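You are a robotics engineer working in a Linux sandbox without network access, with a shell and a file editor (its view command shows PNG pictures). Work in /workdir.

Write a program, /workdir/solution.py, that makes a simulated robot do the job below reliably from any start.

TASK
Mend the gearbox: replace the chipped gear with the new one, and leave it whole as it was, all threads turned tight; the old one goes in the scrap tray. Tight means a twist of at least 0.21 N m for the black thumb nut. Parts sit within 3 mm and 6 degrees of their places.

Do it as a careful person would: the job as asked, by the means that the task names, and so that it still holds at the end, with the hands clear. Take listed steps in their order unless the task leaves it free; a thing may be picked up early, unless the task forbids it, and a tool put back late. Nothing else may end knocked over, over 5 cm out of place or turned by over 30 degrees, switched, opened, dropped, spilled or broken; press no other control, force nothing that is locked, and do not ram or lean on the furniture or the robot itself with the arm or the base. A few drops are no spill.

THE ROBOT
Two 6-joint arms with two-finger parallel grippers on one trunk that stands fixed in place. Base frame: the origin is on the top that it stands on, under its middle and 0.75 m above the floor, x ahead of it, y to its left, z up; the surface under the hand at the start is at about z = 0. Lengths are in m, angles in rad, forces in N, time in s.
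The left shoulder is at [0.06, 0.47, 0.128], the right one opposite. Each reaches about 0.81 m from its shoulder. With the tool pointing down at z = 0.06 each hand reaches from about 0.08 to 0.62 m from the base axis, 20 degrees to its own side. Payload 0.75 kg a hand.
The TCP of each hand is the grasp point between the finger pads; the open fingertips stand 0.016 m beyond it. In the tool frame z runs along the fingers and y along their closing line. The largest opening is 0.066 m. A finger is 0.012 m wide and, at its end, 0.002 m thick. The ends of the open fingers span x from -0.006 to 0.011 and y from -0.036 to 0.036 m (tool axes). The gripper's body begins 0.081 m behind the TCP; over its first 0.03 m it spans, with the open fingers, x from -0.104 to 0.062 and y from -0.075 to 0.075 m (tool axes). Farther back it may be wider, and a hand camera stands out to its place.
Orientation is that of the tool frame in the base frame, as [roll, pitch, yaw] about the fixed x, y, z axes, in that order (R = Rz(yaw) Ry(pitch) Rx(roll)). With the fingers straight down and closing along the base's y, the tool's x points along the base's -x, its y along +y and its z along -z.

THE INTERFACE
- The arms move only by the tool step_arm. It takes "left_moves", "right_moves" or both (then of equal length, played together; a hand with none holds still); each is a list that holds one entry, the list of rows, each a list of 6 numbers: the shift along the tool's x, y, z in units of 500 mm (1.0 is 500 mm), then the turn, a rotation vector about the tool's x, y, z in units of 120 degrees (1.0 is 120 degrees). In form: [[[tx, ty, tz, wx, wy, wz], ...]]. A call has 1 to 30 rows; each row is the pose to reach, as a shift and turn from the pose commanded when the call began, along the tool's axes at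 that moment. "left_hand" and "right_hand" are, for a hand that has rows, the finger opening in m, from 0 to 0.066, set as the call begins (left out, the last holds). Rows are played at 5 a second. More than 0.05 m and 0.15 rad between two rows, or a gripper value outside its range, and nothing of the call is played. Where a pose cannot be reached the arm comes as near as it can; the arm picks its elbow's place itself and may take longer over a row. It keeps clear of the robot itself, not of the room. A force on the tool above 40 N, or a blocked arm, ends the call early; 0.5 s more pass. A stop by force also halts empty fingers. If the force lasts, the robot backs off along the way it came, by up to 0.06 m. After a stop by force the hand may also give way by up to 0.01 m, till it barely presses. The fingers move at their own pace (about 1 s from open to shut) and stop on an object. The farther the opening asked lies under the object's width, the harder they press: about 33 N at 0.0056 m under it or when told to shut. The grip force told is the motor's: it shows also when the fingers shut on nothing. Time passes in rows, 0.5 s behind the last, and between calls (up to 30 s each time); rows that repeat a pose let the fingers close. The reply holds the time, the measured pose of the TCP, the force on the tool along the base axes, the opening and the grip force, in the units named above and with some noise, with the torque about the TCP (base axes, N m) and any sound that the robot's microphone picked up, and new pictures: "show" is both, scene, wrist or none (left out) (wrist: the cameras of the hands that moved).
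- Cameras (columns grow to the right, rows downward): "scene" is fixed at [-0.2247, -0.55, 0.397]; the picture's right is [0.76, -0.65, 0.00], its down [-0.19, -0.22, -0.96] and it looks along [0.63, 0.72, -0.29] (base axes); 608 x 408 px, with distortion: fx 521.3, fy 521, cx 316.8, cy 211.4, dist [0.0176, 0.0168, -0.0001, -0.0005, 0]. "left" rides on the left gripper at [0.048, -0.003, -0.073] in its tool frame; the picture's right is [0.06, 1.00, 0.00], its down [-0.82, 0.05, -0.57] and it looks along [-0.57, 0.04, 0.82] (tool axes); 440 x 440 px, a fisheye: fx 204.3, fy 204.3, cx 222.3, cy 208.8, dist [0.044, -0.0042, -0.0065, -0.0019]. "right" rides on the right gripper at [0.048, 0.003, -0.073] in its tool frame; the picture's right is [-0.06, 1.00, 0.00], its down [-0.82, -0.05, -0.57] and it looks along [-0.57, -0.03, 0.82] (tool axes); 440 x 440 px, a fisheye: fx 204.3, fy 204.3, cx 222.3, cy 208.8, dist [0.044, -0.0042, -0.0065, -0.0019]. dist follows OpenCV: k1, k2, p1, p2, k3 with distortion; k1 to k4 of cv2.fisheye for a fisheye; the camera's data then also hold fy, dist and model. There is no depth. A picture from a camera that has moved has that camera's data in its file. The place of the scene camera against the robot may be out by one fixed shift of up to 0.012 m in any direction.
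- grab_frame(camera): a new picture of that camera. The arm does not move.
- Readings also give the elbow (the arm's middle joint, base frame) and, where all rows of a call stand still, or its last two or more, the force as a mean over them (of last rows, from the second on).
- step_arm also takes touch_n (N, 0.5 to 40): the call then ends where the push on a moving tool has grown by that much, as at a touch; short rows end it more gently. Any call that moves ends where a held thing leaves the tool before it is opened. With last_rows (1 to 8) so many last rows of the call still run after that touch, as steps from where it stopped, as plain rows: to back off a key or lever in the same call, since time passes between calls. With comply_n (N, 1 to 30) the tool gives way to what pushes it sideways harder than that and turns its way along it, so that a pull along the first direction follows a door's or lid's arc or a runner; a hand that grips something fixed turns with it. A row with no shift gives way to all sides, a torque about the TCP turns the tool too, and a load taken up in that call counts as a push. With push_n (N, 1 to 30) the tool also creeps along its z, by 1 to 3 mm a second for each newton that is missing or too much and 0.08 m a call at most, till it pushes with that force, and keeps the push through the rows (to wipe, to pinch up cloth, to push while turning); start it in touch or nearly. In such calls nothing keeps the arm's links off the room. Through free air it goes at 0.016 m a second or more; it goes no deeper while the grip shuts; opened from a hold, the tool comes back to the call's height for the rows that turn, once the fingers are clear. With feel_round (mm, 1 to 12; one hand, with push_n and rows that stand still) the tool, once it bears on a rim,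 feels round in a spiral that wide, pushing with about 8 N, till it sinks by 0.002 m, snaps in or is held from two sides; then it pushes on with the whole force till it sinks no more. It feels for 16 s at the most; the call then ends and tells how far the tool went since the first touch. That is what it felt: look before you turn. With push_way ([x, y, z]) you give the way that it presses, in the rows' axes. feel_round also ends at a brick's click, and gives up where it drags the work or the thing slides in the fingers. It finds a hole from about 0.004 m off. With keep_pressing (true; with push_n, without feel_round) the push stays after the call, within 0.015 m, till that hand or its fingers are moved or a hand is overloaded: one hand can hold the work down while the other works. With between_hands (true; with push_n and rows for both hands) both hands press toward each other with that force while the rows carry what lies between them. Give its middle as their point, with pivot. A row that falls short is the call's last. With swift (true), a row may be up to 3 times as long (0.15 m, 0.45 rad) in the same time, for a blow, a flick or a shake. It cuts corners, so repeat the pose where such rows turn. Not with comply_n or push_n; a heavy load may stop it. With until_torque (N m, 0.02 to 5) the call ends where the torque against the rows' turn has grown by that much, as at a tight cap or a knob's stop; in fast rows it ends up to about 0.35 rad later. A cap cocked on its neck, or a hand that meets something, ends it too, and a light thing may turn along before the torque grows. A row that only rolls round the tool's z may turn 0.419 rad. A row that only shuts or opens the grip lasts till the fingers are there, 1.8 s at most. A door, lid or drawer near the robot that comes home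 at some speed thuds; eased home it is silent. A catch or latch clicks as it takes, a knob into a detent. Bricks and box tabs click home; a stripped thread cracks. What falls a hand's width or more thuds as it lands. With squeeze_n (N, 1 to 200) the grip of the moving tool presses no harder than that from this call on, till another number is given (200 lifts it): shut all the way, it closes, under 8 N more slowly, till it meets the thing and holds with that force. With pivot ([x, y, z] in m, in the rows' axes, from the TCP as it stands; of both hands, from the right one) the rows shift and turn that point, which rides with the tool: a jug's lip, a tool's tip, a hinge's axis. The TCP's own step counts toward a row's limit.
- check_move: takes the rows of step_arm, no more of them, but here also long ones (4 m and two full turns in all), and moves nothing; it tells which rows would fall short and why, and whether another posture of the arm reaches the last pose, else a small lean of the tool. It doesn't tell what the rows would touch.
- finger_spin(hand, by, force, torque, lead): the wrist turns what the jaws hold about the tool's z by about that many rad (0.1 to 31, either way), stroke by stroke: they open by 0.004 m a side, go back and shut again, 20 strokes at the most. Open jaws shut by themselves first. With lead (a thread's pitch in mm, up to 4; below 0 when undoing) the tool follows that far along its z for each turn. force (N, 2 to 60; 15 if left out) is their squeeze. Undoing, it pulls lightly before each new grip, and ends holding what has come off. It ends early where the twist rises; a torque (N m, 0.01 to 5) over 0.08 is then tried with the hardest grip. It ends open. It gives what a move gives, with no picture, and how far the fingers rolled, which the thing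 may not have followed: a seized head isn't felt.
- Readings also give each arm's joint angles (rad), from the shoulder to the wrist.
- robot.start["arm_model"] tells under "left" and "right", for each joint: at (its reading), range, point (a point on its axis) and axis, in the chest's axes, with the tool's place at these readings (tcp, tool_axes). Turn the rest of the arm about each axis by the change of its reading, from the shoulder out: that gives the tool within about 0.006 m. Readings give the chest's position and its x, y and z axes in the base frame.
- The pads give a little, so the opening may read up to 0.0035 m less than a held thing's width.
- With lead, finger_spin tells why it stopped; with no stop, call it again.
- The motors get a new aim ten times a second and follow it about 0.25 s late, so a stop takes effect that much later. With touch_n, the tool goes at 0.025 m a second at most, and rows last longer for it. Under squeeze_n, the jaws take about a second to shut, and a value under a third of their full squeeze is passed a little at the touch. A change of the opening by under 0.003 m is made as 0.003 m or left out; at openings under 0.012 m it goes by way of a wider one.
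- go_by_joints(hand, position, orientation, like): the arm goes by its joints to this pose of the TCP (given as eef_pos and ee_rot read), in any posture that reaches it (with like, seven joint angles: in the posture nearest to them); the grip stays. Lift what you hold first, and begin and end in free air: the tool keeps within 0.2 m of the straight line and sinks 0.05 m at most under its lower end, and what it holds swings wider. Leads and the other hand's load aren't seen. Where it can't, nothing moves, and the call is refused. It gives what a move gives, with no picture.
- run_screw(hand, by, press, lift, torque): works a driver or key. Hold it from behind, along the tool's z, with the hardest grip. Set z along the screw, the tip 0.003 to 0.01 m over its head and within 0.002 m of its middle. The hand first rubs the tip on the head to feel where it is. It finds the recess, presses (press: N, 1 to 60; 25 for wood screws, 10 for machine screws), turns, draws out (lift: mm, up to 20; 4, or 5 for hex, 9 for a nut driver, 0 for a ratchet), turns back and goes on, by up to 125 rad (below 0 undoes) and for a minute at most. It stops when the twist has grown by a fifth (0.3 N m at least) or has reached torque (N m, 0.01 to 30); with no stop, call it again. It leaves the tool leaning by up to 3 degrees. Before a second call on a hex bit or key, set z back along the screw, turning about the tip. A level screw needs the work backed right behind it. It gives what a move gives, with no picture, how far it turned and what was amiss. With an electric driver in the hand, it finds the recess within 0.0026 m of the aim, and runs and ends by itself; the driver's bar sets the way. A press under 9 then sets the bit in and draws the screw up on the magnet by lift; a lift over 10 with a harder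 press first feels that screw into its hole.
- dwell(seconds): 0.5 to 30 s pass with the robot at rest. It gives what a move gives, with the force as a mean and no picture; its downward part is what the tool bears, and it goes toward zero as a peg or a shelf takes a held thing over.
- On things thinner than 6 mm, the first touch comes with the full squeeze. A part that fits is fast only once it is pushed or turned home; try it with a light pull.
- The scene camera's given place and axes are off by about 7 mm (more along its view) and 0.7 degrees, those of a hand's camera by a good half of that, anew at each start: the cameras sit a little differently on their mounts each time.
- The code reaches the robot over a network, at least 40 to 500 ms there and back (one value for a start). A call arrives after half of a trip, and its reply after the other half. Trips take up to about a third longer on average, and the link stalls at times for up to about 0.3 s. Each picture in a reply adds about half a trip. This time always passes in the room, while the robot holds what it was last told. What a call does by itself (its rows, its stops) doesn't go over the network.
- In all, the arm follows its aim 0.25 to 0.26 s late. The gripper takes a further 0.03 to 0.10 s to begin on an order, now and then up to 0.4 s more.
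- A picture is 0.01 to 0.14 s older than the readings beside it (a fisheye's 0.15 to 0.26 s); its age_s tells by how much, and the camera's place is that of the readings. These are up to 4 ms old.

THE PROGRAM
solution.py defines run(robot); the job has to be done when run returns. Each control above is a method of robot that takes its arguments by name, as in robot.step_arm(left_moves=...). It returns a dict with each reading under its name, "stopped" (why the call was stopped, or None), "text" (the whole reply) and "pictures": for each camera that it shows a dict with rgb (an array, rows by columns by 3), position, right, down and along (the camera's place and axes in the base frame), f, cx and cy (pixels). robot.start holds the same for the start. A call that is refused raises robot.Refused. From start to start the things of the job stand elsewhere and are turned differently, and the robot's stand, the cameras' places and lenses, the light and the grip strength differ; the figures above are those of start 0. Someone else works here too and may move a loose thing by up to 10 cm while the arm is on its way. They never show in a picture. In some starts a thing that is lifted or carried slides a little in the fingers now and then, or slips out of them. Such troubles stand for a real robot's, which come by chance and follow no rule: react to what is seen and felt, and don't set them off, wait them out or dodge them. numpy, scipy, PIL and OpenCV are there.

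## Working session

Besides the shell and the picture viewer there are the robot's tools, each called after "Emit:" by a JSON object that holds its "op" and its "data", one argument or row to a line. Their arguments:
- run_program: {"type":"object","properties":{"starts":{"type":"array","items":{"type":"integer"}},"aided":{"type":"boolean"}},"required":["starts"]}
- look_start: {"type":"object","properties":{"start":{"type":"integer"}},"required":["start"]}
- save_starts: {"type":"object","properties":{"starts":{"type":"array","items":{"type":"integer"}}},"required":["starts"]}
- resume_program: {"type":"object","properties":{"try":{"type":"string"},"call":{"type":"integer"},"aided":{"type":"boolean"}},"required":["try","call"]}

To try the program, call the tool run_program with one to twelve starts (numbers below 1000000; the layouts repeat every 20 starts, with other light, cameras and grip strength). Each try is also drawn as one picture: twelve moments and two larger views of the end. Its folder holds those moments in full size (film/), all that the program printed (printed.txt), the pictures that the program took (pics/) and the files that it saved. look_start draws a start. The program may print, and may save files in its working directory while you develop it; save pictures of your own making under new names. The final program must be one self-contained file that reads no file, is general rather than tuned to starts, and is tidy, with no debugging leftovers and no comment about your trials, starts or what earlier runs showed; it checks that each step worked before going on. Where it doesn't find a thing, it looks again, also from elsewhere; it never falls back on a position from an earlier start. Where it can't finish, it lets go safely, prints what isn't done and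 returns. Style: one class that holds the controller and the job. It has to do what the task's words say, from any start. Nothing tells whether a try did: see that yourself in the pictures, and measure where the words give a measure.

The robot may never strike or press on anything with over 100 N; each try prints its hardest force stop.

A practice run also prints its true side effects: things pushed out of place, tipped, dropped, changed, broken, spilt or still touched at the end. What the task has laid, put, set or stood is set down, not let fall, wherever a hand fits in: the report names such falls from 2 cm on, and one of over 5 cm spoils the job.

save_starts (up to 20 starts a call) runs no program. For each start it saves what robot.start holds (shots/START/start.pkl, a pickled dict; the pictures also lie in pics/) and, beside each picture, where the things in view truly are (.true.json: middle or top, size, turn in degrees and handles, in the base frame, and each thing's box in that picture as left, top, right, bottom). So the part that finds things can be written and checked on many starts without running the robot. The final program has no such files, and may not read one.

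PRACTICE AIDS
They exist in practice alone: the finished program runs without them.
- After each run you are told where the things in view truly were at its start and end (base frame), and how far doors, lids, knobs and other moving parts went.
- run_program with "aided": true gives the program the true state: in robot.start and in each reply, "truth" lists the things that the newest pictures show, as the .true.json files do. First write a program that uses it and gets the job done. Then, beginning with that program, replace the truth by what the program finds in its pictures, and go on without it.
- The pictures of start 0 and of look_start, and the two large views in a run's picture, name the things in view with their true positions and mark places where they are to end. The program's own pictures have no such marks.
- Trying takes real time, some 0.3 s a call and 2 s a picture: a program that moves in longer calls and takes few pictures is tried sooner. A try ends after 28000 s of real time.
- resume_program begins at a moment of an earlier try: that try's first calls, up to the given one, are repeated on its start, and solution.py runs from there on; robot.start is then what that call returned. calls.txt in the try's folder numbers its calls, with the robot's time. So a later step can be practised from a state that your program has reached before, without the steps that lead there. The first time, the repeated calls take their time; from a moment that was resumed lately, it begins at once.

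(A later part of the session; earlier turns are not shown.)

```bash
cd /workdir; ls runs/ runs/002_start19 runs/002_start19/pics | head -40; head -90 runs/002_start19/printed.txt | cut -c1-400; grep -E '^    [01] ' runs/002_start19/printed.txt
```

```text
runs/:
002_start19

runs/002_start19:
calls.txt
film
film.png
log.pkl
pics
printed.txt
solution.py

runs/002_start19/pics:
000_left.json
000_left.png
000_right.json
000_right.png
000_scene.json
000_scene.png
002_left.json
002_left.png
004_left.json
004_left.png
005_left.json
005_left.png
006_left.json
006_left.png
008_left.json
008_left.png
009_left.json
009_left.png
010_left.json
010_left.png
012_left.json
012_left.png
013_left.json
013_left.png
015_left.json
015_left.png
016_left.json
/workdir/runs/002_start19 ['.link', 'solution.py', 'printed.txt', 'pics'] ['Refused', '__class__', '__copy__', '__deepcopy__', '__delattr__', '__dict__', '__dir__', '__doc__', '__eq__', '__firstlineno__', '__format__', '__ge__', '__getattr__', '__getattribute__', '__getstate__', '__gt__', '__hash__', '__init__', '__init_subclass__', '__le__', '__lt__', '__module__', '__ne__', '__new__', '__reduce_
step_arm 1.62 3.0 None
  err [ 2.1 -0.3 -1.8] [ 0.26  0.29 -0.09] [6.4, 4.5, 3.7] [0.03, -0.23, -0.05]
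clock: 3.0
left_eef_pos: [0.2835, 0.2133, 0.304]
left_ee_rot: [3.131, -0.006, 3.14]
left_wrist_force: [1.1, -0.2, 1.3]
left_mean force: [0.78, -0.14, 1.17]
left_ft_torque: [0.03, 0.13, -0.02]
left_finger_gap: 0.0661
left_grasp_force: 0.0
left_joint angles: [0.857, -0.024, 0.0, 1.346, -0.003, 1.834, 0.853]
left_elbow: [0.094, 0.431, 0.429]
right_eef_pos: [0.2821, -0.3503, 0.2782]
right_ee_rot: [3.137, -0.005, 3.14]
right_wrist_force: [6.4, 4.5, 3.7]
right_mean force: [6.96, 3.9, 4.14]
right_ft_torque: [0.03, -0.23, -0.05]
right_finger_gap: 0.0661
right_grasp_force: 0.0
right_joint angles: [0.489, -0.339, 0.0, 1.752, 0.009, 1.731, 0.49]
right_elbow: [0.0221, -0.49, 0.4312]
right joints allow a turn about the tool's z of: [2.443, -3.491]
chest position: [0.0003, -0.0002, 0.1281]
chest axes: [[1.0, 0.0, 0.0], [0.0, 1.0, 0.0], [0.0, 0.0, 1.0]]
dict_keys(['stopped', 'text', 'clock', 'left_eef_pos', 'left_ee_rot', 'left_wrist_force', 'left_mean force', 'left_ft_torque', 'left_finger_gap', 'left_grasp_force', 'left_joint angles', 'left_elbow', 'right_eef_pos', 'right_ee_rot', 'right_wrist_force', 'right_mean force', 'right_ft_torque', 'right_finger_gap', 'right_grasp_force', 'right_joint angles', 'right_elbow', "right joints allow a turn a
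step_arm 1.69 5.0 None
  err [0.4 3.3 3.8] [0.21 0.11 0.02] [-8.5, 10.4, -5.3] [0.21, 0.06, -0.03]
step_arm 1.5 6.7 None
  err [ 1.8 -4.8  2.4] [-0.49 -0.4  -0.09] [1.7, -2.4, 4.7] [0.24, 0.1, -0.01]
step_arm 1.31 8.4 None
  err [  0.    1.3 -13.6] [1.41 0.8  0.2 ] [7.1, -11.4, 1.2] [0.18, 0.17, 0.0]
step_arm 1.62 10.9 None
  err [-2.8  1.8 -2.9] [ 0.06  0.07 -0.31] [-0.3, 1.0, -4.3] [0.02, 0.01, -0.04]
step_arm 1.92 13.2 None
  err [-1.5  0.  12.4] [-1.32 -0.66 -0.13] [-7.9, 8.6, -4.5] [0.01, -0.07, -0.01]
step_arm 1.39 14.8 None
  err [ 3.2 -0.7  0.6] [ 0.06 -0.09  0.32] [-9.1, 13.0, -4.2] [-0.26, -0.11, -0.02]
step_arm 1.61 16.9 None
  err [-0.5 -3.9 -7.7] [1.03 0.89 0.04] [8.1, -8.2, 1.5] [0.26, 0.11, 0.01]
step_arm 2.52 20.6 None
  err [0.2 2.5 0.2] [-0.38  0.23  0.09] [3.7, -2.1, -2.4] [-0.23, -0.13, 0.06]
step_arm 1.94 23.1 None
  err [-2.   2.1  8.6] [-0.84 -0.95  0.43] [-7.3, 9.8, -4.9] [-0.21, -0.11, 0.03]
step_arm 2.21 25.4 None
  err [ 0.2 -0.2 -0.1] [ 0.29  0.09 -0.55] [-5.1, 6.1, -1.4] [0.2, 0.05, 0.0]
step_arm 1.33 26.9 None
  err [ 1.3 -4.2 -9.7] [0.97 0.89 0.03] [8.3, -9.3, 1.4] [0.18, 0.12, 0.03]
step_arm 1.63 29.0 None
  err [-0.8  4.5 12.9] [-0.92 -1.18 -0.02] [-7.6, 13.8, -5.3] [-0.22, -0.09, -0.03]
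step_arm 1.66 30.9 None
  err [  3.   -6.3 -12.9] [0.91 0.61 0.26] [9.8, -12.3, 5.0] [-0.21, -0.14, 0.02]
clock: 30.9
left_eef_pos: [0.343, 0.1137, 0.2371]
left_ee_rot: [-3.131, -0.016, 1.576]
left_wrist_force: [9.8, -12.3, 5.0]
left_mean force: [9.79, -12.76, 5.51]
left_ft_torque: [-0.21, -0.14, 0.02]
left_finger_gap: 0.0661
left_grasp_force: 0.0
left_joint angles: [0.901, 0.365, 0.0, 1.038, -0.002, 1.758, -0.667]
left_elbow: [0.1609, 0.342, 0.387]
right_eef_pos: [0.2801, -0.352, 0.2784]
right_ee_rot: [3.134, -0.005, 3.138]
right_wrist_force: [2.7, 1.1, 0.4]
right_mean force: [2.03, 1.52, 0.61]
right_ft_torque: [-0.03, -0.02, -0.04]
right_finger_gap: 0.0661
right_grasp_force: 0.0
right_joint angles: [0.485, -0.347, 0.0, 1.758, 0.009, 1.733, 0.49]
right_elbow: [0.0188, -0.4911, 0.4301]
left joints allow a turn about the tool's z of: [2.269, -3.665]
chest position: [0.0003, -0.0002, 0.1281]
chest axes: [[1.0, 0.0, 0.0], [0.0, 1.0, 0.0], [0.0, 0.0, 1.0]]
step_arm 2.04 33.6 None
  err [-1.9  4.7  4.8] [-0.92 -0.21 -0.03] [5.6, -6.0, 4.4] [0.24, 0.15, 0.05]
step_arm 1.85 35.9 None
  err [ 4.3 -0.7  6.1] [-0.86 -0.78 -0.31] [2.3, 0.1, 5.6] [0.17, 0.22, -0.04]
step_arm 1.49 37.6 None
step_arm 1.78 39.3 None
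step_arm 1.64 41.2 None
step_arm 1.52 42.9 None
grab_frame 0.49 None None
dict_keys(['stopped', 'text', 'taken', 'truth', 'pictures']) taken
step_arm 0.49 44.0 None
    0 1 [ 0.6 -0.5  0.6] [3.1, -3.1, 2.5] [0.738, -0.199, 0.0, 2.388, 0.002, 0.942, -0.84]
step_arm 0.42 44.9 None
    0 1 [ 0.2 -0.2  0.2] [2.3, -3.7, 2.3] [0.738, -0.199, 0.0, 2.388, 0.002, 0.942, -0.84]
step_arm 0.41 45.7 None
    0 1 [ 0.6 -0.7  0.8] [3.9, -3.7, 3.2] [0.738, -0.199, 0.0, 2.391, 0.002, 0.939, -0.84]
    0 1 [ 0.6 -0.5  0.6] [3.1, -3.1, 2.5] [0.738, -0.199, 0.0, 2.388, 0.002, 0.942, -0.84]
    0 1 [ 0.2 -0.2  0.2] [2.3, -3.7, 2.3] [0.738, -0.199, 0.0, 2.388, 0.002, 0.942, -0.84]
    0 1 [ 0.6 -0.7  0.8] [3.9, -3.7, 3.2] [0.738, -0.199, 0.0, 2.391, 0.002, 0.939, -0.84]
    0 1 [ 0.7 -0.3  0.9] [3.9, -5.5, 2.1] [0.737, -0.199, 0.0, 2.395, 0.002, 0.939, -0.84]
    0 1 [ 0.2 -0.1  0.1] [3.3, -2.8, 0.1] [0.737, -0.199, 0.0, 2.395, 0.002, 0.937, -0.84]
    0 1 [ 0.5 -0.  -0. ] [3.7, -4.0, -0.8] [0.735, -0.199, 0.0, 2.395, 0.002, 0.937, -0.841]
    0 -1 [ 0.1 -0.1  0.1] [4.8, -4.0, -0.8] [0.735, -0.199, 0.0, 2.395, 0.002, 0.939, -0.841]
    0 -1 [-0.1 -0.3 -0. ] [2.2, -1.0, 0.8] [0.737, -0.199, 0.0, 2.396, 0.002, 0.939, -0.841]
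    0 -1 [-0.9 -0.7  0.1] [2.8, -0.4, 1.8] [0.742, -0.199, 0.0, 2.396, 0.002, 0.937, -0.836]
    0 -1 [-0.2 -0.2  0. ] [0.7, 0.1, 1.2] [0.742, -0.199, 0.0, 2.396, 0.002, 0.937, -0.836]
    0 -1 [-1.  -0.7  0.1] [-1.8, 3.0, -0.2] [0.747, -0.199, 0.0, 2.396, 0.002, 0.937, -0.831]
    0 -1 [-0.2  0.  -0.1] [-2.2, 2.4, -0.4] [0.749, -0.199, 0.0, 2.396, 0.002, 0.937, -0.829]
    0 -1 [-0.3  0.1 -0.1] [-3.7, 4.8, -0.1] [0.749, -0.199, 0.0, 2.395, 0.002, 0.937, -0.829]
    0 -1 [-1.1 -0.7 -0.2] [-4.0, 5.1, -0.3] [0.754, -0.199, 0.0, 2.395, 0.002, 0.937, -0.824]
    0 -1 [-0.8  0.4 -0.1] [-4.6, 6.3, -0.4] [0.754, -0.195, 0.0, 2.391, 0.002, 0.937, -0.822]
    0 -1 [-1.3  0.1  0.1] [-5.7, 6.2, -0.2] [0.759, -0.192, 0.0, 2.389, 0.002, 0.937, -0.819]
    0 1 [-0.2  0.2 -0.1] [-5.4, 4.5, 0.0] [0.759, -0.192, 0.0, 2.388, 0.002, 0.937, -0.819]
    0 1 [-0.2  0.1 -0.1] [-0.7, 0.9, -1.7] [0.759, -0.192, 0.0, 2.388, 0.002, 0.937, -0.819]
    0 1 [ 0.5  0.2 -0. ] [0.3, -1.9, -0.2] [0.757, -0.192, 0.0, 2.388, 0.002, 0.937, -0.819]
    0 1 [1.3 1.  0.1] [1.3, -1.6, 0.4] [0.752, -0.192, 0.0, 2.388, 0.002, 0.937, -0.826]
    1 1 [0.4 0.3 0.1] [0.6, -1.4, 0.5] [0.75, -0.192, 0.0, 2.388, 0.002, 0.937, -0.827]
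    1 1 [ 0.4  0.4 -0.3] [-1.5, 1.1, 0.3] [0.745, -0.192, 0.0, 2.388, 0.002, 0.937, -0.831]
    1 1 [ 0.4  0.5 -0.1] [-1.3, -0.2, -1.8] [0.744, -0.192, 0.0, 2.388, 0.002, 0.937, -0.834]
    1 1 [0.6 0.7 0.1] [-3.2, 1.4, -0.9] [0.74, -0.192, 0.0, 2.388, 0.002, 0.937, -0.838]
    1 1 [ 0.2  0.3 -0. ] [-4.0, 2.5, 0.0] [0.738, -0.192, 0.0, 2.388, 0.002, 0.937, -0.84]
    1 1 [-0.2  0.2 -0.1] [-6.1, 5.3, -1.6] [0.738, -0.192, 0.0, 2.386, 0.002, 0.937, -0.84]
    1 -1 [0.  0.2 0. ] [-3.2, 2.4, -0.3] [0.738, -0.192, 0.0, 2.386, 0.002, 0.937, -0.84]
    1 -1 [-0.2  0.  -0.1] [-1.7, 1.7, -1.1] [0.738, -0.192, 0.0, 2.386, 0.002, 0.937, -0.84]
    1 -1 [-0.1  0.   0. ] [-1.5, 2.2, -0.3] [0.738, -0.192, 0.0, 2.384, 0.002, 0.937, -0.84]
    1 -1 [-0.1 -0.1  0. ] [1.4, -0.2, 0.1] [0.74, -0.192, 0.0, 2.384, 0.002, 0.937, -0.838]
    1 -1 [-1.  -0.8 -0.3] [1.1, 1.2, -0.8] [0.745, -0.192, 0.0, 2.384, 0.002, 0.937, -0.833]
    1 -1 [-0.2 -0.3 -0. ] [3.6, -1.1, 0.8] [0.747, -0.192, 0.0, 2.386, 0.002, 0.937, -0.831]
    1 -1 [-0.1 -0.6  0.4] [5.5, -3.9, 0.2] [0.749, -0.192, 0.0, 2.386, 0.002, 0.937, -0.829]
    1 -1 [-0.2 -0.9  0.3] [5.0, -5.2, 0.0] [0.752, -0.192, 0.0, 2.388, 0.002, 0.937, -0.826]
    1 -1 [-0.4 -0.8 -0.1] [6.7, -4.8, -0.3] [0.756, -0.192, 0.0, 2.388, 0.002, 0.937, -0.822]
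    1 -1 [ 0.5 -1.7  1.1] [7.6, -5.0, -2.3] [0.757, -0.192, 0.0, 2.393, 0.002, 0.939, -0.819]
    1 1 [ 0.2 -0.2  0.1] [5.4, -6.0, -2.4] [0.757, -0.192, 0.0, 2.393, 0.002, 0.939, -0.819]
    1 1 [ 0.1 -0.  -0. ] [0.8, -1.3, -2.9] [0.757, -0.194, 0.0, 2.393, 0.002, 0.939, -0.819]
    1 1 [-0.1  0.1 -0.1] [-0.1, 0.1, -3.7] [0.757, -0.194, 0.0, 2.393, 0.002, 0.939, -0.82]
    1 1 [0.4 0.4 0.1] [-1.3, 0.0, 0.0] [0.756, -0.194, 0.0, 2.393, 0.002, 0.939, -0.82]
```

```bash
cd /workdir; cat > mont.py <<'E'
import cv2,numpy as np,sys,glob
def mont(ims,n=4,out='v/a.png'):
    ims=list(ims)
    while len(ims)%n: ims.append(np.zeros_like(ims[0]))
    cv2.imwrite(out,np.vstack([np.hstack(ims[i:i+n]) for i in range(0,len(ims),n)]))
if __name__=='__main__': mont([cv2.imread(f) for f in sys.argv[1:]])
E
python3 mont.py $(ls runs/002_start19/pics/*left.png | sed -n '2,5p;6,9p;11,12p;16,21p')
```

```text
(no output)
```

View /workdir/v/a.png

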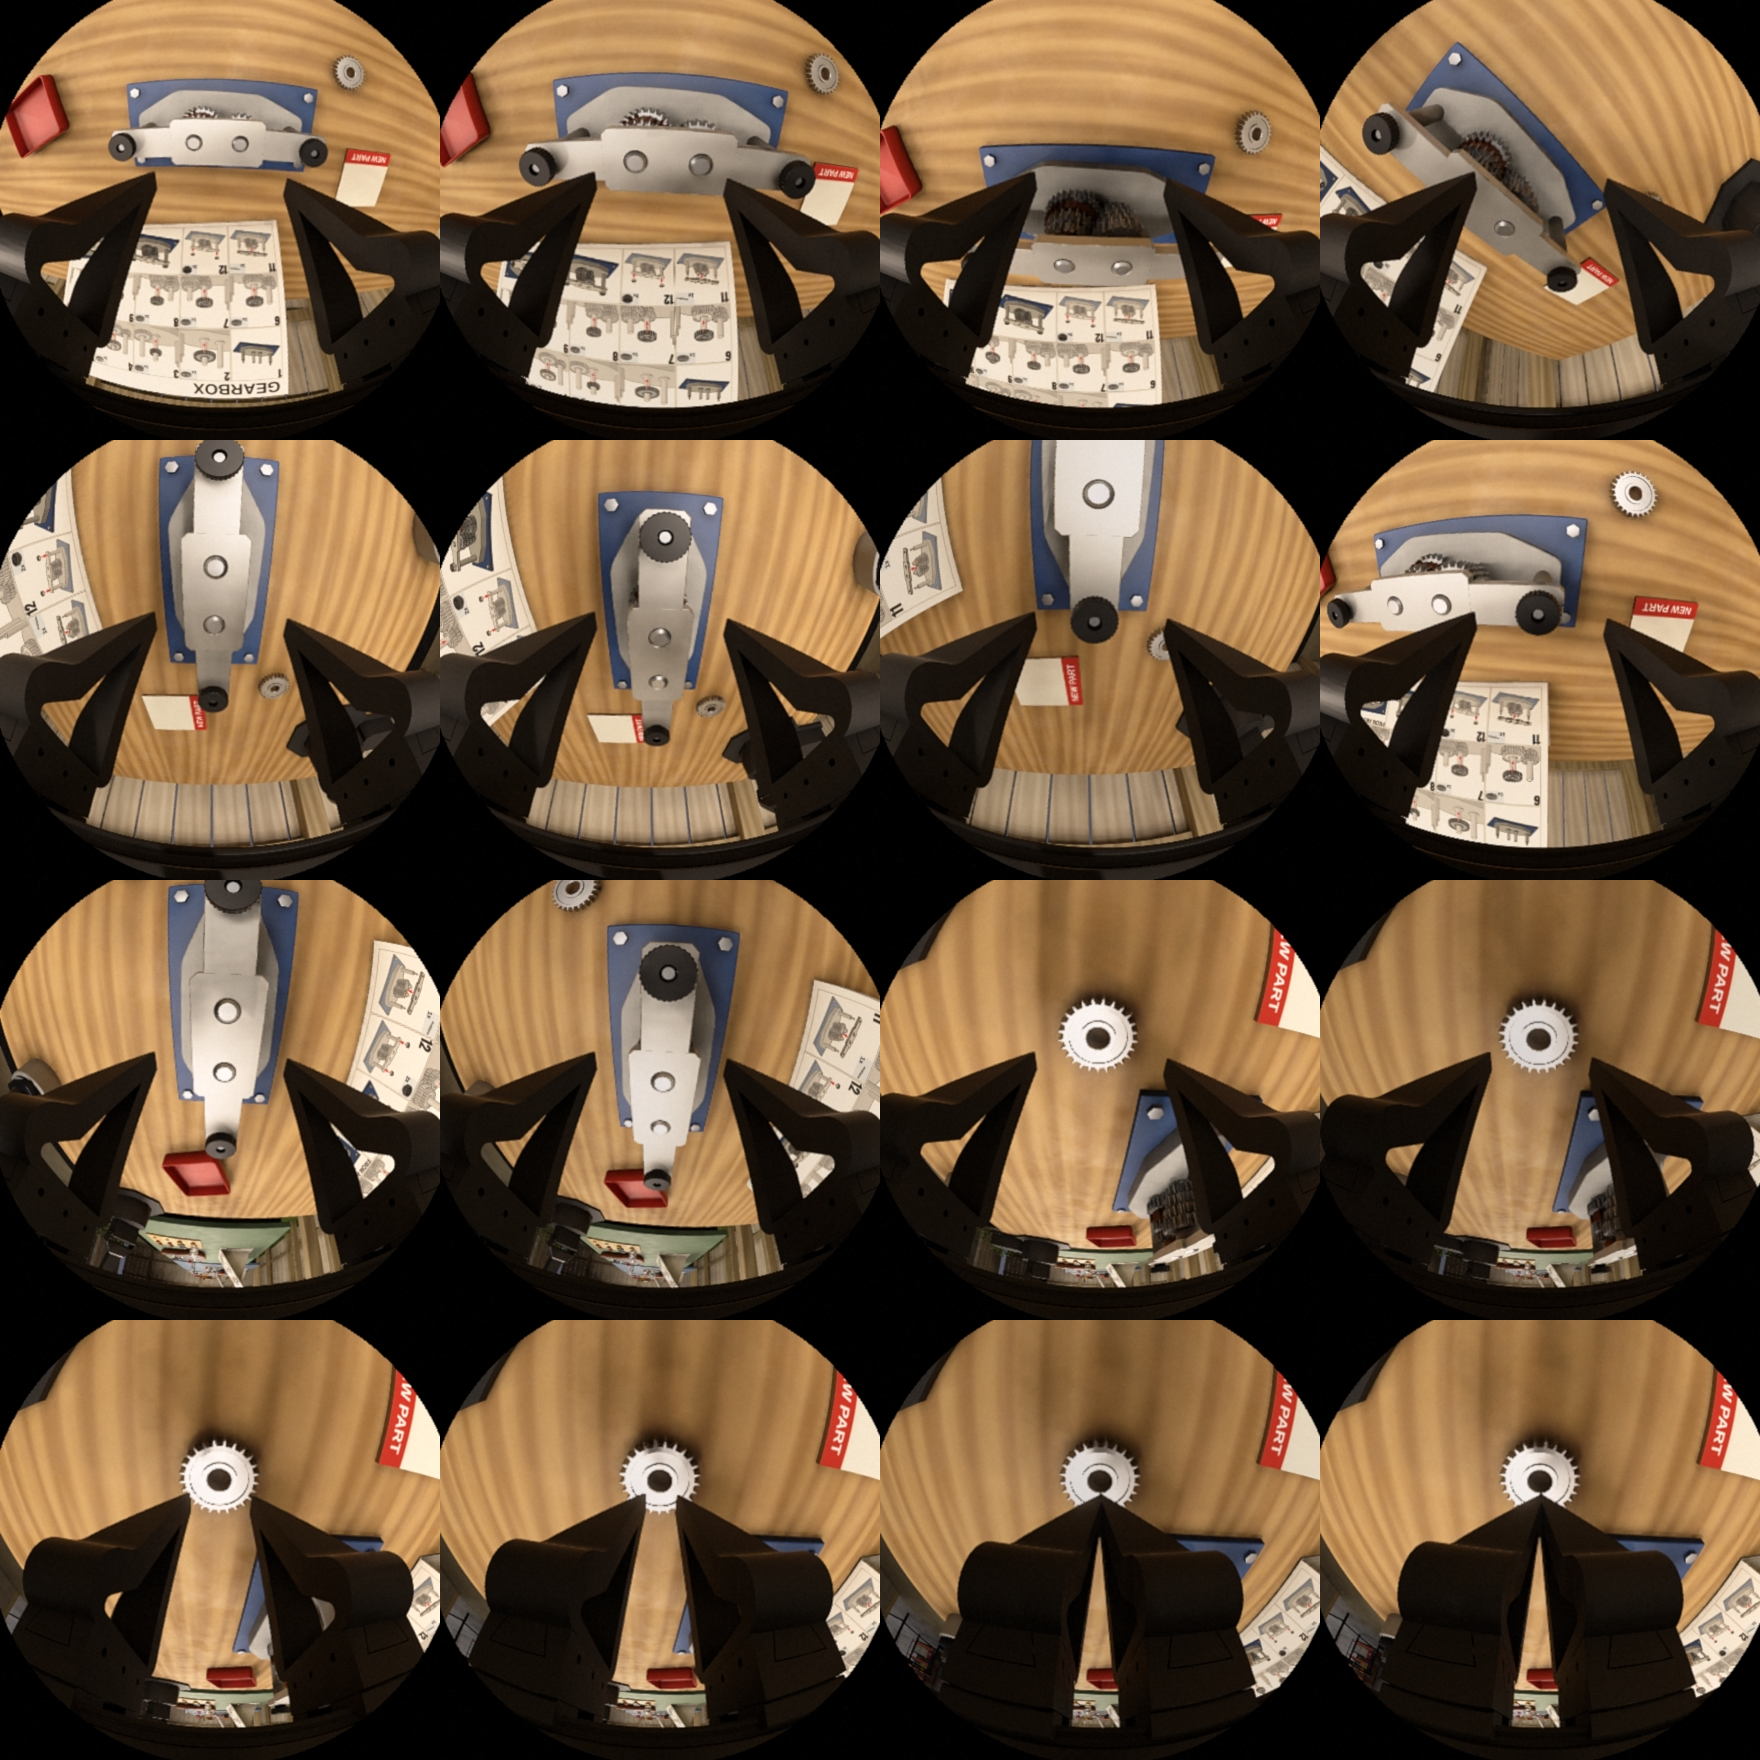

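```bash
cd /workdir; cat > kin.py <<'E'
import numpy as np
from scipy.spatial.transform import Rotation as Ro
def rot(v): return Ro.from_rotvec(v).as_matrix()
def log(R): return Ro.from_matrix(R).as_rotvec()
def T(R=np.eye(3),p=(0,0,0)):
    M=np.eye(4); M[:3,:3]=R; M[:3,3]=p; return M
J=[0,1,3,4,5,6]
class Kin:
    def __init__(s,m,chest):
        s.at=np.array(m['at'])[J]; s.pt=np.array(m['point'])[J]+chest; a=np.array(m['axis'])[J]; s.ax=a/np.linalg.norm(a,axis=1)[:,None]
        s.T0=T(Ro.from_matrix(np.array(m['tool_axes']).T).as_matrix(),np.array(m['tcp'])+chest)
    def fk(s,q,jac=False):
        M=np.eye(4); A=[];P=[]
        for a,p,d in zip(s.ax,s.pt,q-s.at):
            A.append(M[:3,:3]@a);P.append(M[:3,:3]@p+M[:3,3])
            R=rot(a*d); M=M@T(R,p-R@p)
        M=M@s.T0
        if not jac: return M
        A=np.array(A);P=np.array(P)
        return M,np.vstack([np.cross(A,M[:3,3]-P).T,A.T])
    def ik(s,G,q):
        q=np.array(q,float)
        for i in range(30):
            M,Jm=s.fk(q,True); e=np.r_[G[:3,3]-M[:3,3],log(G[:3,:3]@M[:3,:3].T)]
            if np.abs(e).max()<1e-7:break
            q+=np.clip(np.linalg.solve(Jm.T@Jm+1e-7*np.eye(6),Jm.T@e),-.4,.4)
        return q
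def pose(o,h): return T(Ro.from_euler('xyz',o[h+'_ee_rot']).as_matrix(),o[h+'_eef_pos'])
def campose(p): return T(Ro.from_matrix(np.c_[p['right'],p['down'],p['along']]).as_matrix(),p['position'])
E
cat > a1.py <<'E'
from kin import *; import pickle
np.set_printoptions(precision=1,suppress=True,linewidth=200)
L=pickle.load(open('runs/002_start19/log.pkl','rb')); s=L[0][2]
k=Kin(s['arm_model']['left'],np.array([0,0,0.128]))
C=pose(s,'left')
for i,(n,a,o) in enumerate(L):
    if 'left_eef_pos' not in o: continue
    if 'left_moves' in a:
        r=np.array(a['left_moves'][0][-1]); C=C@T(rot(r[3:]*np.radians(120)),r[:3]*.5)
    q=np.array(o['left_joint angles'])[J]; M=pose(o,'left'); qm=k.ik(M,q); qc=k.ik(C,q)
    _,Jm=k.fk(qm,True); tau=Jm.T@np.r_[o['left_wrist_force'],o['left_ft_torque']]
    x=''
    if o.get('pictures') and 'left' in o['pictures']:
        X=np.linalg.inv(M)@campose(o['pictures']['left']); x=(X[:3,3]*1e3,log(X[:3,:3])*1e3)
    if i<22 or i%3==0: print(i,(qm-q)*1e3,(qc-qm)*1e3,np.round(tau*10,1),*x)
E
python3 a1.py; python3 -c "
from kin import *; import pickle
np.set_printoptions(precision=1,suppress=True,linewidth=200)
for s in range(8):
  o=pickle.load(open(f'shots/{s}/start.pkl','rb'))
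  for h in ['left','right']:
    p=o['pictures'][h];X=np.linalg.inv(pose(o,h))@campose(p); print(s,h,X[:3,3]*1e3,log(X[:3,:3])*1e3,p['f'],p['cx'],p['cy'],list(map(float,p['dist'])))
"
```

```text
0 [ 0.1 -0.8  0.8  2.2 -0.8 -0.2] [0. 0. 0. 0. 0. 0.] [-1.4  0.1 -2.5 -0.7 -1.8  0.2] [ 47.3  -3.  -73.4] [-492.2 -460.5 1461.5]
1 [-1.3 -0.6 -1.1  1.1 -0.2 -0.2] [-0.6 -0.2 -0.1  2.1 -0.5 -0.1] [-2.2 -1.8 -3.8 -0.5 -0.6 -0.2]
2 [ 1.   0.3 -0.7 -0.1 -0.5  2.6] [  4.9   4.6   5.    2.7 -14.6   4.8] [ 0.6 12.8 40.9 -0.7 28.8 -0.3] [ 47.5  -2.7 -73.2] [-490.2 -461.1 1462.2]
3 [ 0.5  0.1  1.2  0.5 -0.2  0.1] [  1.7  -0.6  20.8   2.8 -14.1   2.6] [  0.8 -17.8 -18.4  -0.4  -3.5  -0.1] [ 47.3  -3.  -73.2] [-490.9 -459.9 1461.3]
4 [ 0.9  0.   2.1  0.1 -0.8  1.5] [  3.7 -23.3   4.7   4.3  -4.1   0.6] [ -0.8  -1.3 -37.6   0.1 -24.3  -0. ] [ 47.4  -2.7 -73.5] [-490.8 -460.3 1462. ]
5 [ 1.4  0.4  0.3 -0.9  1.3  2. ] [ -0.2 -16.2 -14.9   4.8   7.1   2.3] [-0.8 17.8 15.4 -0.7  2.2 -0.4] [ 47.6  -3.1 -73.1] [-491.4 -461.4 1462.4]
6 [-0.8  0.7 -0.7  0.9  0.9 -1.4] [ -1.3   9.8 -12.2   1.6   4.2   4.1] [ 3.8 14.6 39.6  0.9 23.1 -0.1] [ 48.   -3.  -73.4] [-490.2 -464.2 1459.9]
7 [ 0.3  1.1 -0.5  0.6  1.4  0.1] [ 1.7  1.8  1.5  3.7 -1.5  1.5] [-0.2 12.7 42.6  0.5 29.  -0.2] [ 47.5  -3.3 -73.1] [-491.2 -463.4 1460.8]
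8 [ 0.1  0.5 -1.6 -1.9  1.9  1.5] [ -7.3 -26.3  12.8   5.9  -7.7  -9.3] [  1.6  -0.4 -32.4  -0.3 -20.4   0.1] [ 47.6  -3.2 -73.3] [-490.5 -461.6 1460.8]
9 [ 0.2  0.9 -1.7 -0.7  2.6 -0.6] [  1.5 -20.3   5.6  -1.5  -5.   -0.6] [ -4.2   7.9  -6.3  -0.9 -10.8   0.6] [ 47.6  -2.7 -72.9] [-491.3 -462.1 1460.3]
10 [-0.6 -1.   0.9 -0.8 -0.2  0.5] [ 1.1  8.  -7.1 -0.7  1.6 -8.5] [-2.1 14.5 40.6 -0.3 22.3  0.3] [ 47.4  -2.3 -73.4] [-490.  -460.7 1461.9]
11 [-0.  -0.9 -0.5  0.6  1.5  0.9] [ 0.5  3.6 -0.9  1.  -5.   0.2] [ 0.8  5.6 24.6 -0.5 17.7 -0. ] [ 47.8  -2.4 -73.1] [-489.  -460.3 1461.5]
12 [ 0.7  0.3  0.9 -0.6  1.  -0.5] [ -4.  -30.5  14.9   1.3  -9.6  -4.9] [  0.6  -0.9 -34.    0.1 -22.7   0.3] [ 47.8  -2.7 -73.2] [-488.7 -460.9 1460.2]
13 [ 1.3 -0.6 -0.3 -0.2 -0.4  1.4] [-0.3  3.7  0.3  5.5 -4.6 -0. ] [-5.  18.1 40.8 -1.4 29.3 -0.3] [ 47.7  -2.2 -73.2] [-488.  -461.1 1462. ]
14 [-0.6  1.5 -1.4 -0.   0.3  0.7] [ -5.3 -33.4  15.4   7.2  -1.1  -8.7] [ -0.3  -8.1 -40.6   0.1 -33.7   0.2] [ 47.8  -2.7 -73.2] [-489.3 -461.9 1461.4]
15 [ 1.2 -0.  -0.9 -0.   0.7  0.3] [-2.  -3.7 -1.9  0.8  1.3 -6.2] [  1.   -1.  -28.2   0.7 -13.7   0.5] [ 47.7  -2.7 -73.2] [-487.9 -461.4 1460.8]
16 [ 1.6 -0.6 -0.9 -0.2  0.6  2.3] [10.  10.7  8.  -1.7 -2.9 12.3] [ -3.6 -12.2 -17.3  -2.7  -0.7  -0.4] [ 47.9  -2.5 -73.2] [-489.1 -461.6 1460.9]
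17 [ 2.2 -0.7  0.4 -1.3 -1.3  2.9] [ 9.5  9.8  5.7 -1.6 -1.1 11.8] [  1.   -8.6 -13.8   1.4  -2.8   0.2] [ 47.9  -2.4 -73.4] [-487.9 -461.7 1460.8]
18 [ 0.7 -0.2  1.1  0.4 -1.   0.5] [11.   9.3  5.  -3.3 -1.4 14.2] [ -0.3  -8.3 -10.8  -0.3  -2.   -0.1] [ 47.9  -2.6 -73.3] [-488.5 -460.3 1461.3]
19 [ 0.8  0.3  1.5  0.2 -1.   0.6] [10.9  6.8  4.7 -3.1 -1.4 14.1] [ 0.2 -3.9  1.5  0.4  1.6  0.1] [ 47.7  -2.4 -73.2] [-487.9 -460.6 1461.2]
20 [ 1.7  0.9 -0.4 -0.6  1.5  2.6] [10.   6.2  4.5 -1.2 -1.9 12.1] [  2.2  -9.  -16.6   1.9  -2.8   0.2] [ 47.8  -2.4 -73.1] [-489.1 -462.  1460.8]
24 [ 0.8 -0.4  0.5  0.1  0.2  0.2] [ 1.8  0.9  3.3 -2.   2.4  5.4] [ -0.4  -8.8 -25.3   0.6  -8.1   0.6]
27 [ 0.2  0.2 -0.1  0.8  1.7 -0.8] [-3.9 -6.3  6.4 -2.6  2.9 -1.9] [  0.6  -3.4 -20.    1.3 -12.4   0.6]
30 [-1.  -0.  -0.   0.8  0.8 -1. ] [-0.4  0.5 -1.2 -2.6  3.8  2.5] [ -4.2  -4.  -11.1  -2.5  -2.7   0.3]
33 [-0.1 -0.   0.  -1.  -0.7  1. ] [ 0.8  7.1 -7.9 -0.9  5.3  2.7] [-0.5  5.4 15.3 -0.3  8.6 -0.1]
36 [ 0.9 -1.4  0.8  0.8 -0.4 -1.1] [  3.7  11.2 -10.4  -2.7   5.1   6.7] [-3.9  6.7 30.1 -1.6 15.7  0.4]
39 [-0.2  0.1 -1.2  0.7  0.  -0.1] [-3.2  4.4 -3.2 -2.6  4.7 -0.2] [-0.9  2.7  6.1  0.3 -0.   0.5]
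42 [-1.9 -0.8  0.5  0.8 -0.8 -1.9] [-1.2  3.3 -2.8 -2.7  5.5  0.8] [ 0.9 -1.9 -6.2  1.7 -2.5  0.6]
45 [-0.6 -0.7 -0.8  1.   0.5 -0.7] [-0.7 10.4 -8.8 -2.8  4.3  2.3] [ 2.8  4.  14.1  2.   6.1 -0. ]
48 [ 0.6 -0.2  0.3 -0.7 -0.6  2.5] [ -2.6  12.3 -10.4  -1.1   5.5  -1.5] [ 0.6  2.8 15.   0.6  7.3  0.3]
51 [ 0.1  0.2  1.5 -0.7 -0.2  1. ] [ 4.1  4.7 -2.2 -1.1  4.9  6.2] [-1.8 -2.  -5.6 -1.1 -3.3 -0.2]
54 [-0.3 -0.8  0.9 -0.8 -0.6  0.7] [ 3.8 -1.5  3.6 -1.   5.2  5.8] [ -2.2  -5.3 -25.8  -1.4 -13.6   0. ]
57 [ 1.7 -0.1 -1.5 -1.3  0.6  1. ] [ 2.2 -9.3  6.2 -0.6  2.1  4. ] [ -4.   -1.9 -29.4  -2.5 -19.2   0.1]
60 [ 1.4  1.2 -0.8 -1.3  0.5  1.7] [-6.  -1.5 -1.7 -0.6  2.1 -4.2] [-0.5  8.4  8.8  0.7 -0.5  0.5]
63 [ 1.2 -0.5 -0.7 -1.4  0.6  1.4] [-3.5 -2.1 -7.7 -0.5  7.2 -2.8] [-0.5  6.5  5.4 -0.5 -3.2 -0. ]
66 [ 1.2  0.5 -0.5  0.2 -0.3  0.5] [ -3.5 -10.  -11.2  -2.1  11.4  -1.8] [ 1.  14.5 17.7  0.7 -0.5  0.1]
69 [-0.2  0.5  0.9  0.2 -0.8 -0.9] [-2.1 -6.8 -5.8 -2.1  2.8 -0.5] [ 2.7  8.3  3.1  2.2 -2.7  0.4]
72 [ 1.4  0.   0.2 -1.2 -1.1  1.6] [-0.7  0.7  0.2 -0.7  0.8  0.1] [-1.3 -0.9 -7.6 -0.4 -1.8  0.3]
75 [-0.7 -0.4 -1.  -0.  -1.4 -1.2] [ 1.3  8.2  4.6 -1.9 -6.1  2.8] [ 2.9 -1.5  3.9  2.2  6.2  0.1]
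78 [-0.4 -0.  -0.7  0.5  0.  -1.1] [ 1.1  7.3  5.  -2.4  4.3  2.8] [  0.2  -9.1 -12.9   0.7  -1.5   0.3]
81 [ 1.2 -0.9  1.3 -0.9 -1.9  0.2] [-3.5  1.  -2.2 -1.   8.6 -1.6] [-0.1  1.3 -1.1 -0.4 -4.1 -0. ]
0 left [ 47.3  -2.9 -73.3] [-489.6 -463.3 1458.5] 204.3 222.3 208.8 [0.044, -0.0042, -0.0065, -0.0019]
0 right [ 46.7   2.4 -73.9] [-468.3 -499.4 1573.7] 204.3 222.3 208.8 [0.044, -0.0042, -0.0065, -0.0019]
1 left [ 48.   -3.1 -73.1] [-491.3 -460.7 1457.8] 204.3 222.3 208.8 [0.044, -0.0042, -0.0065, -0.0019]
1 right [ 48.5   3.  -73.9] [-468.5 -496.1 1573.9] 204.3 222.3 208.8 [0.044, -0.0042, -0.0065, -0.0019]
2 left [ 47.7  -2.6 -73.2] [-489.5 -460.8 1458.6] 204.3 222.3 208.8 [0.044, -0.0042, -0.0065, -0.0019]
2 right [ 47.2   3.7 -74. ] [-469.5 -496.6 1573.8] 204.3 222.3 208.8 [0.044, -0.0042, -0.0065, -0.0019]
3 left [ 48.1  -2.8 -73.3] [-490.2 -460.  1458.1] 204.3 222.3 208.8 [0.044, -0.0042, -0.0065, -0.0019]
3 right [ 48.6   3.2 -74. ] [-469.2 -496.8 1573.7] 204.3 222.3 208.8 [0.044, -0.0042, -0.0065, -0.0019]
4 left [ 48.   -3.2 -73.1] [-493.  -460.6 1458.5] 204.3 222.3 208.8 [0.044, -0.0042, -0.0065, -0.0019]
4 right [ 48.4   2.3 -73.7] [-471.5 -496.5 1573.7] 204.3 222.3 208.8 [0.044, -0.0042, -0.0065, -0.0019]
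5 left [ 47.5  -3.1 -73.1] [-489.2 -462.4 1457.7] 204.3 222.3 208.8 [0.044, -0.0042, -0.0065, -0.0019]
5 right [ 47.4   2.4 -73.7] [-469.  -498.3 1573.9] 204.3 222.3 208.8 [0.044, -0.0042, -0.0065, -0.0019]
6 left [ 47.6  -3.1 -73. ] [-491.  -461.4 1457.8] 204.3 222.3 208.8 [0.044, -0.0042, -0.0065, -0.0019]
6 right [ 47.5   2.2 -73.9] [-470.8 -499.  1573.6] 204.3 222.3 208.8 [0.044, -0.0042, -0.0065, -0.0019]
7 left [ 47.5  -3.2 -73.3] [-489.  -462.  1460.5] 204.3 222.3 208.8 [0.044, -0.0042, -0.0065, -0.0019]
7 right [ 47.7   2.1 -73.9] [-467.6 -498.2 1575.1] 204.3 222.3 208.8 [0.044, -0.0042, -0.0065, -0.0019]
```

```bash
cd /workdir; python3 -c "
import cv2,numpy as np,pickle
from mont import mont
L=pickle.load(open('runs/002_start19/log.pkl','rb'))
def c(i,x,y,w=250,h=190): return cv2.resize(L[i][2]['pictures']['left']['rgb'][y:y+h,x:x+w,::-1],None,fx=3.5,fy=3.5,interpolation=cv2.INTER_CUBIC)
mont([c(4,90,120),c(5,40,35),c(12,100,20),c(9,30,30)],2)
"
```

```text
(no output)
```

View /workdir/v/a.png

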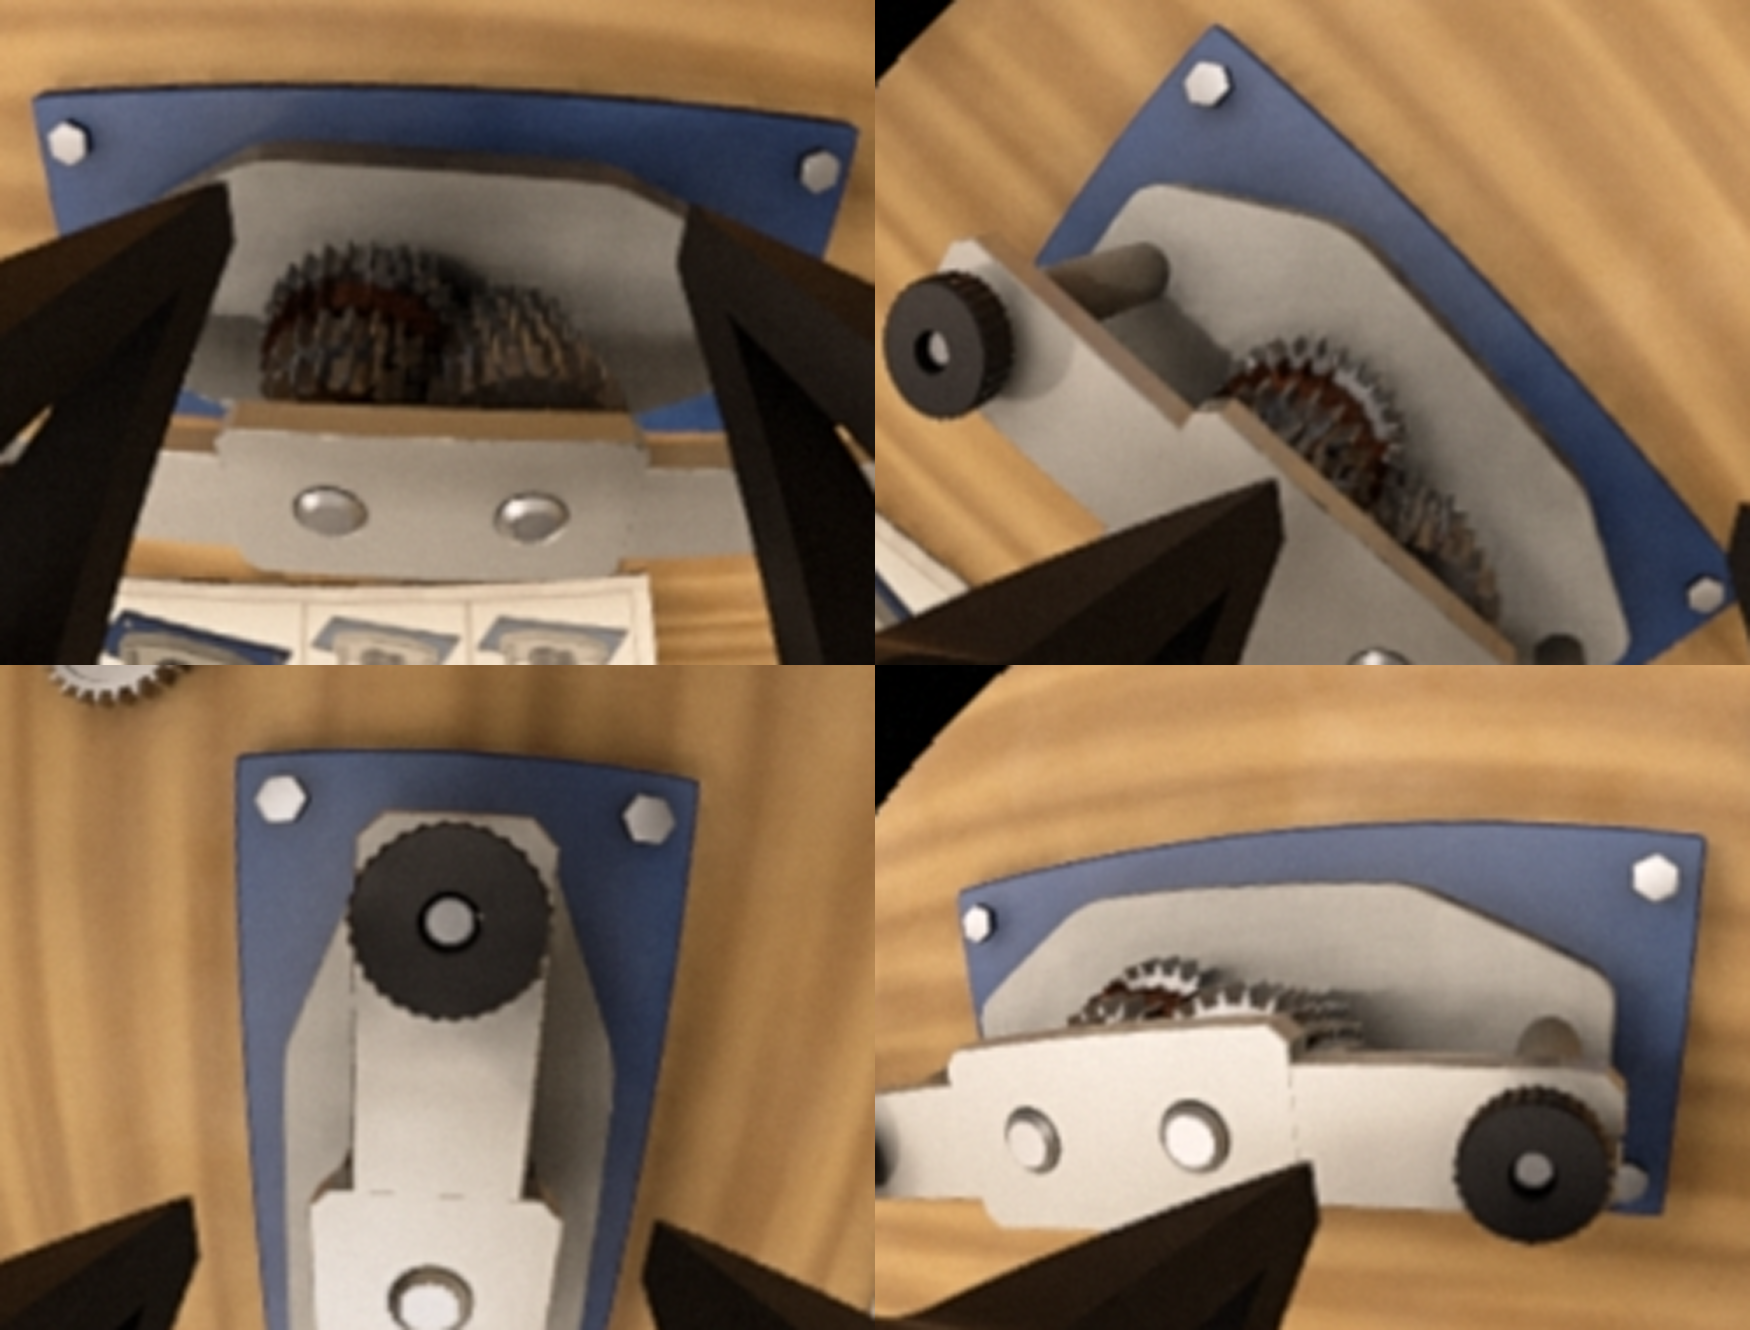

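```bash
cd /workdir
cat > vis.py <<'E'
import numpy as np, cv2
from kin import *
inv=np.linalg.inv
def apply(M,P): return np.asarray(P)@M[:3,:3].T+M[:3,3]
def project(lens,P):
    f,fy,cx,cy,k=lens; r=np.hypot(P[...,0],P[...,1])+1e-12; t=np.arctan2(r,P[...,2]); t2=np.minimum(t*t,1.9)
    s=t*(1+t2*(k[0]+t2*(k[1]+t2*(k[2]+t2*k[3]))))/r
    return np.stack([cx+f*s*P[...,0],cy+fy*s*P[...,1]],-1)
def rays(lens,uv):
    f,fy,cx,cy,k=lens; uv=np.asarray(uv,float); x=(uv[...,0]-cx)/f; y=(uv[...,1]-cy)/fy; d=np.hypot(x,y)+1e-12; t=d.copy()
    for i in range(6):
        t2=np.minimum(t*t,1.9); t=d/(1+t2*(k[0]+t2*(k[1]+t2*(k[2]+t2*k[3]))))
    s=np.sin(t)/d
    return np.stack([x*s,y*s,np.cos(t)],-1)
def lens_of(p): return (p['f'],p['fy'],p['cx'],p['cy'],p['dist'])
def sample(img,uv): return cv2.remap(img,uv[...,0].astype(np.float32),uv[...,1].astype(np.float32),cv2.INTER_LINEAR)
def rectify(p,C,c,z,half,res):
    a=np.arange(-half[0],half[0],res); b=np.arange(-half[1],half[1],res); X,Y=np.meshgrid(a+c[0],b+c[1],indexing='ij')
    return sample(p['rgb'],project(lens_of(p),apply(inv(C),np.stack([X,Y,0*X+z],-1))))
E
python3 -c "
from vis import *; import pickle
from mont import mont
ims=[]
for s,c in ((8,(.29,.02)),(9,(.29,.02)),(2,(.29,.07)),(4,(.24,.12))):
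    p=pickle.load(open(f'shots/{s}/start.pkl','rb'))['pictures']['left']
    im=rectify(p,campose(p),c,0.008,(.11,.2),.0005)[...,::-1].copy()
    for k in range(0,800,40): cv2.line(im,(k,0),(k,10 if k!=400 else 440),(0,255,0))
    for k in range(20,440,40): cv2.line(im,(0,k),(10 if k!=220 else 800,k),(0,255,0))
    ims.append(im)
mont(ims,2)
"
```

```text
(no output)
```

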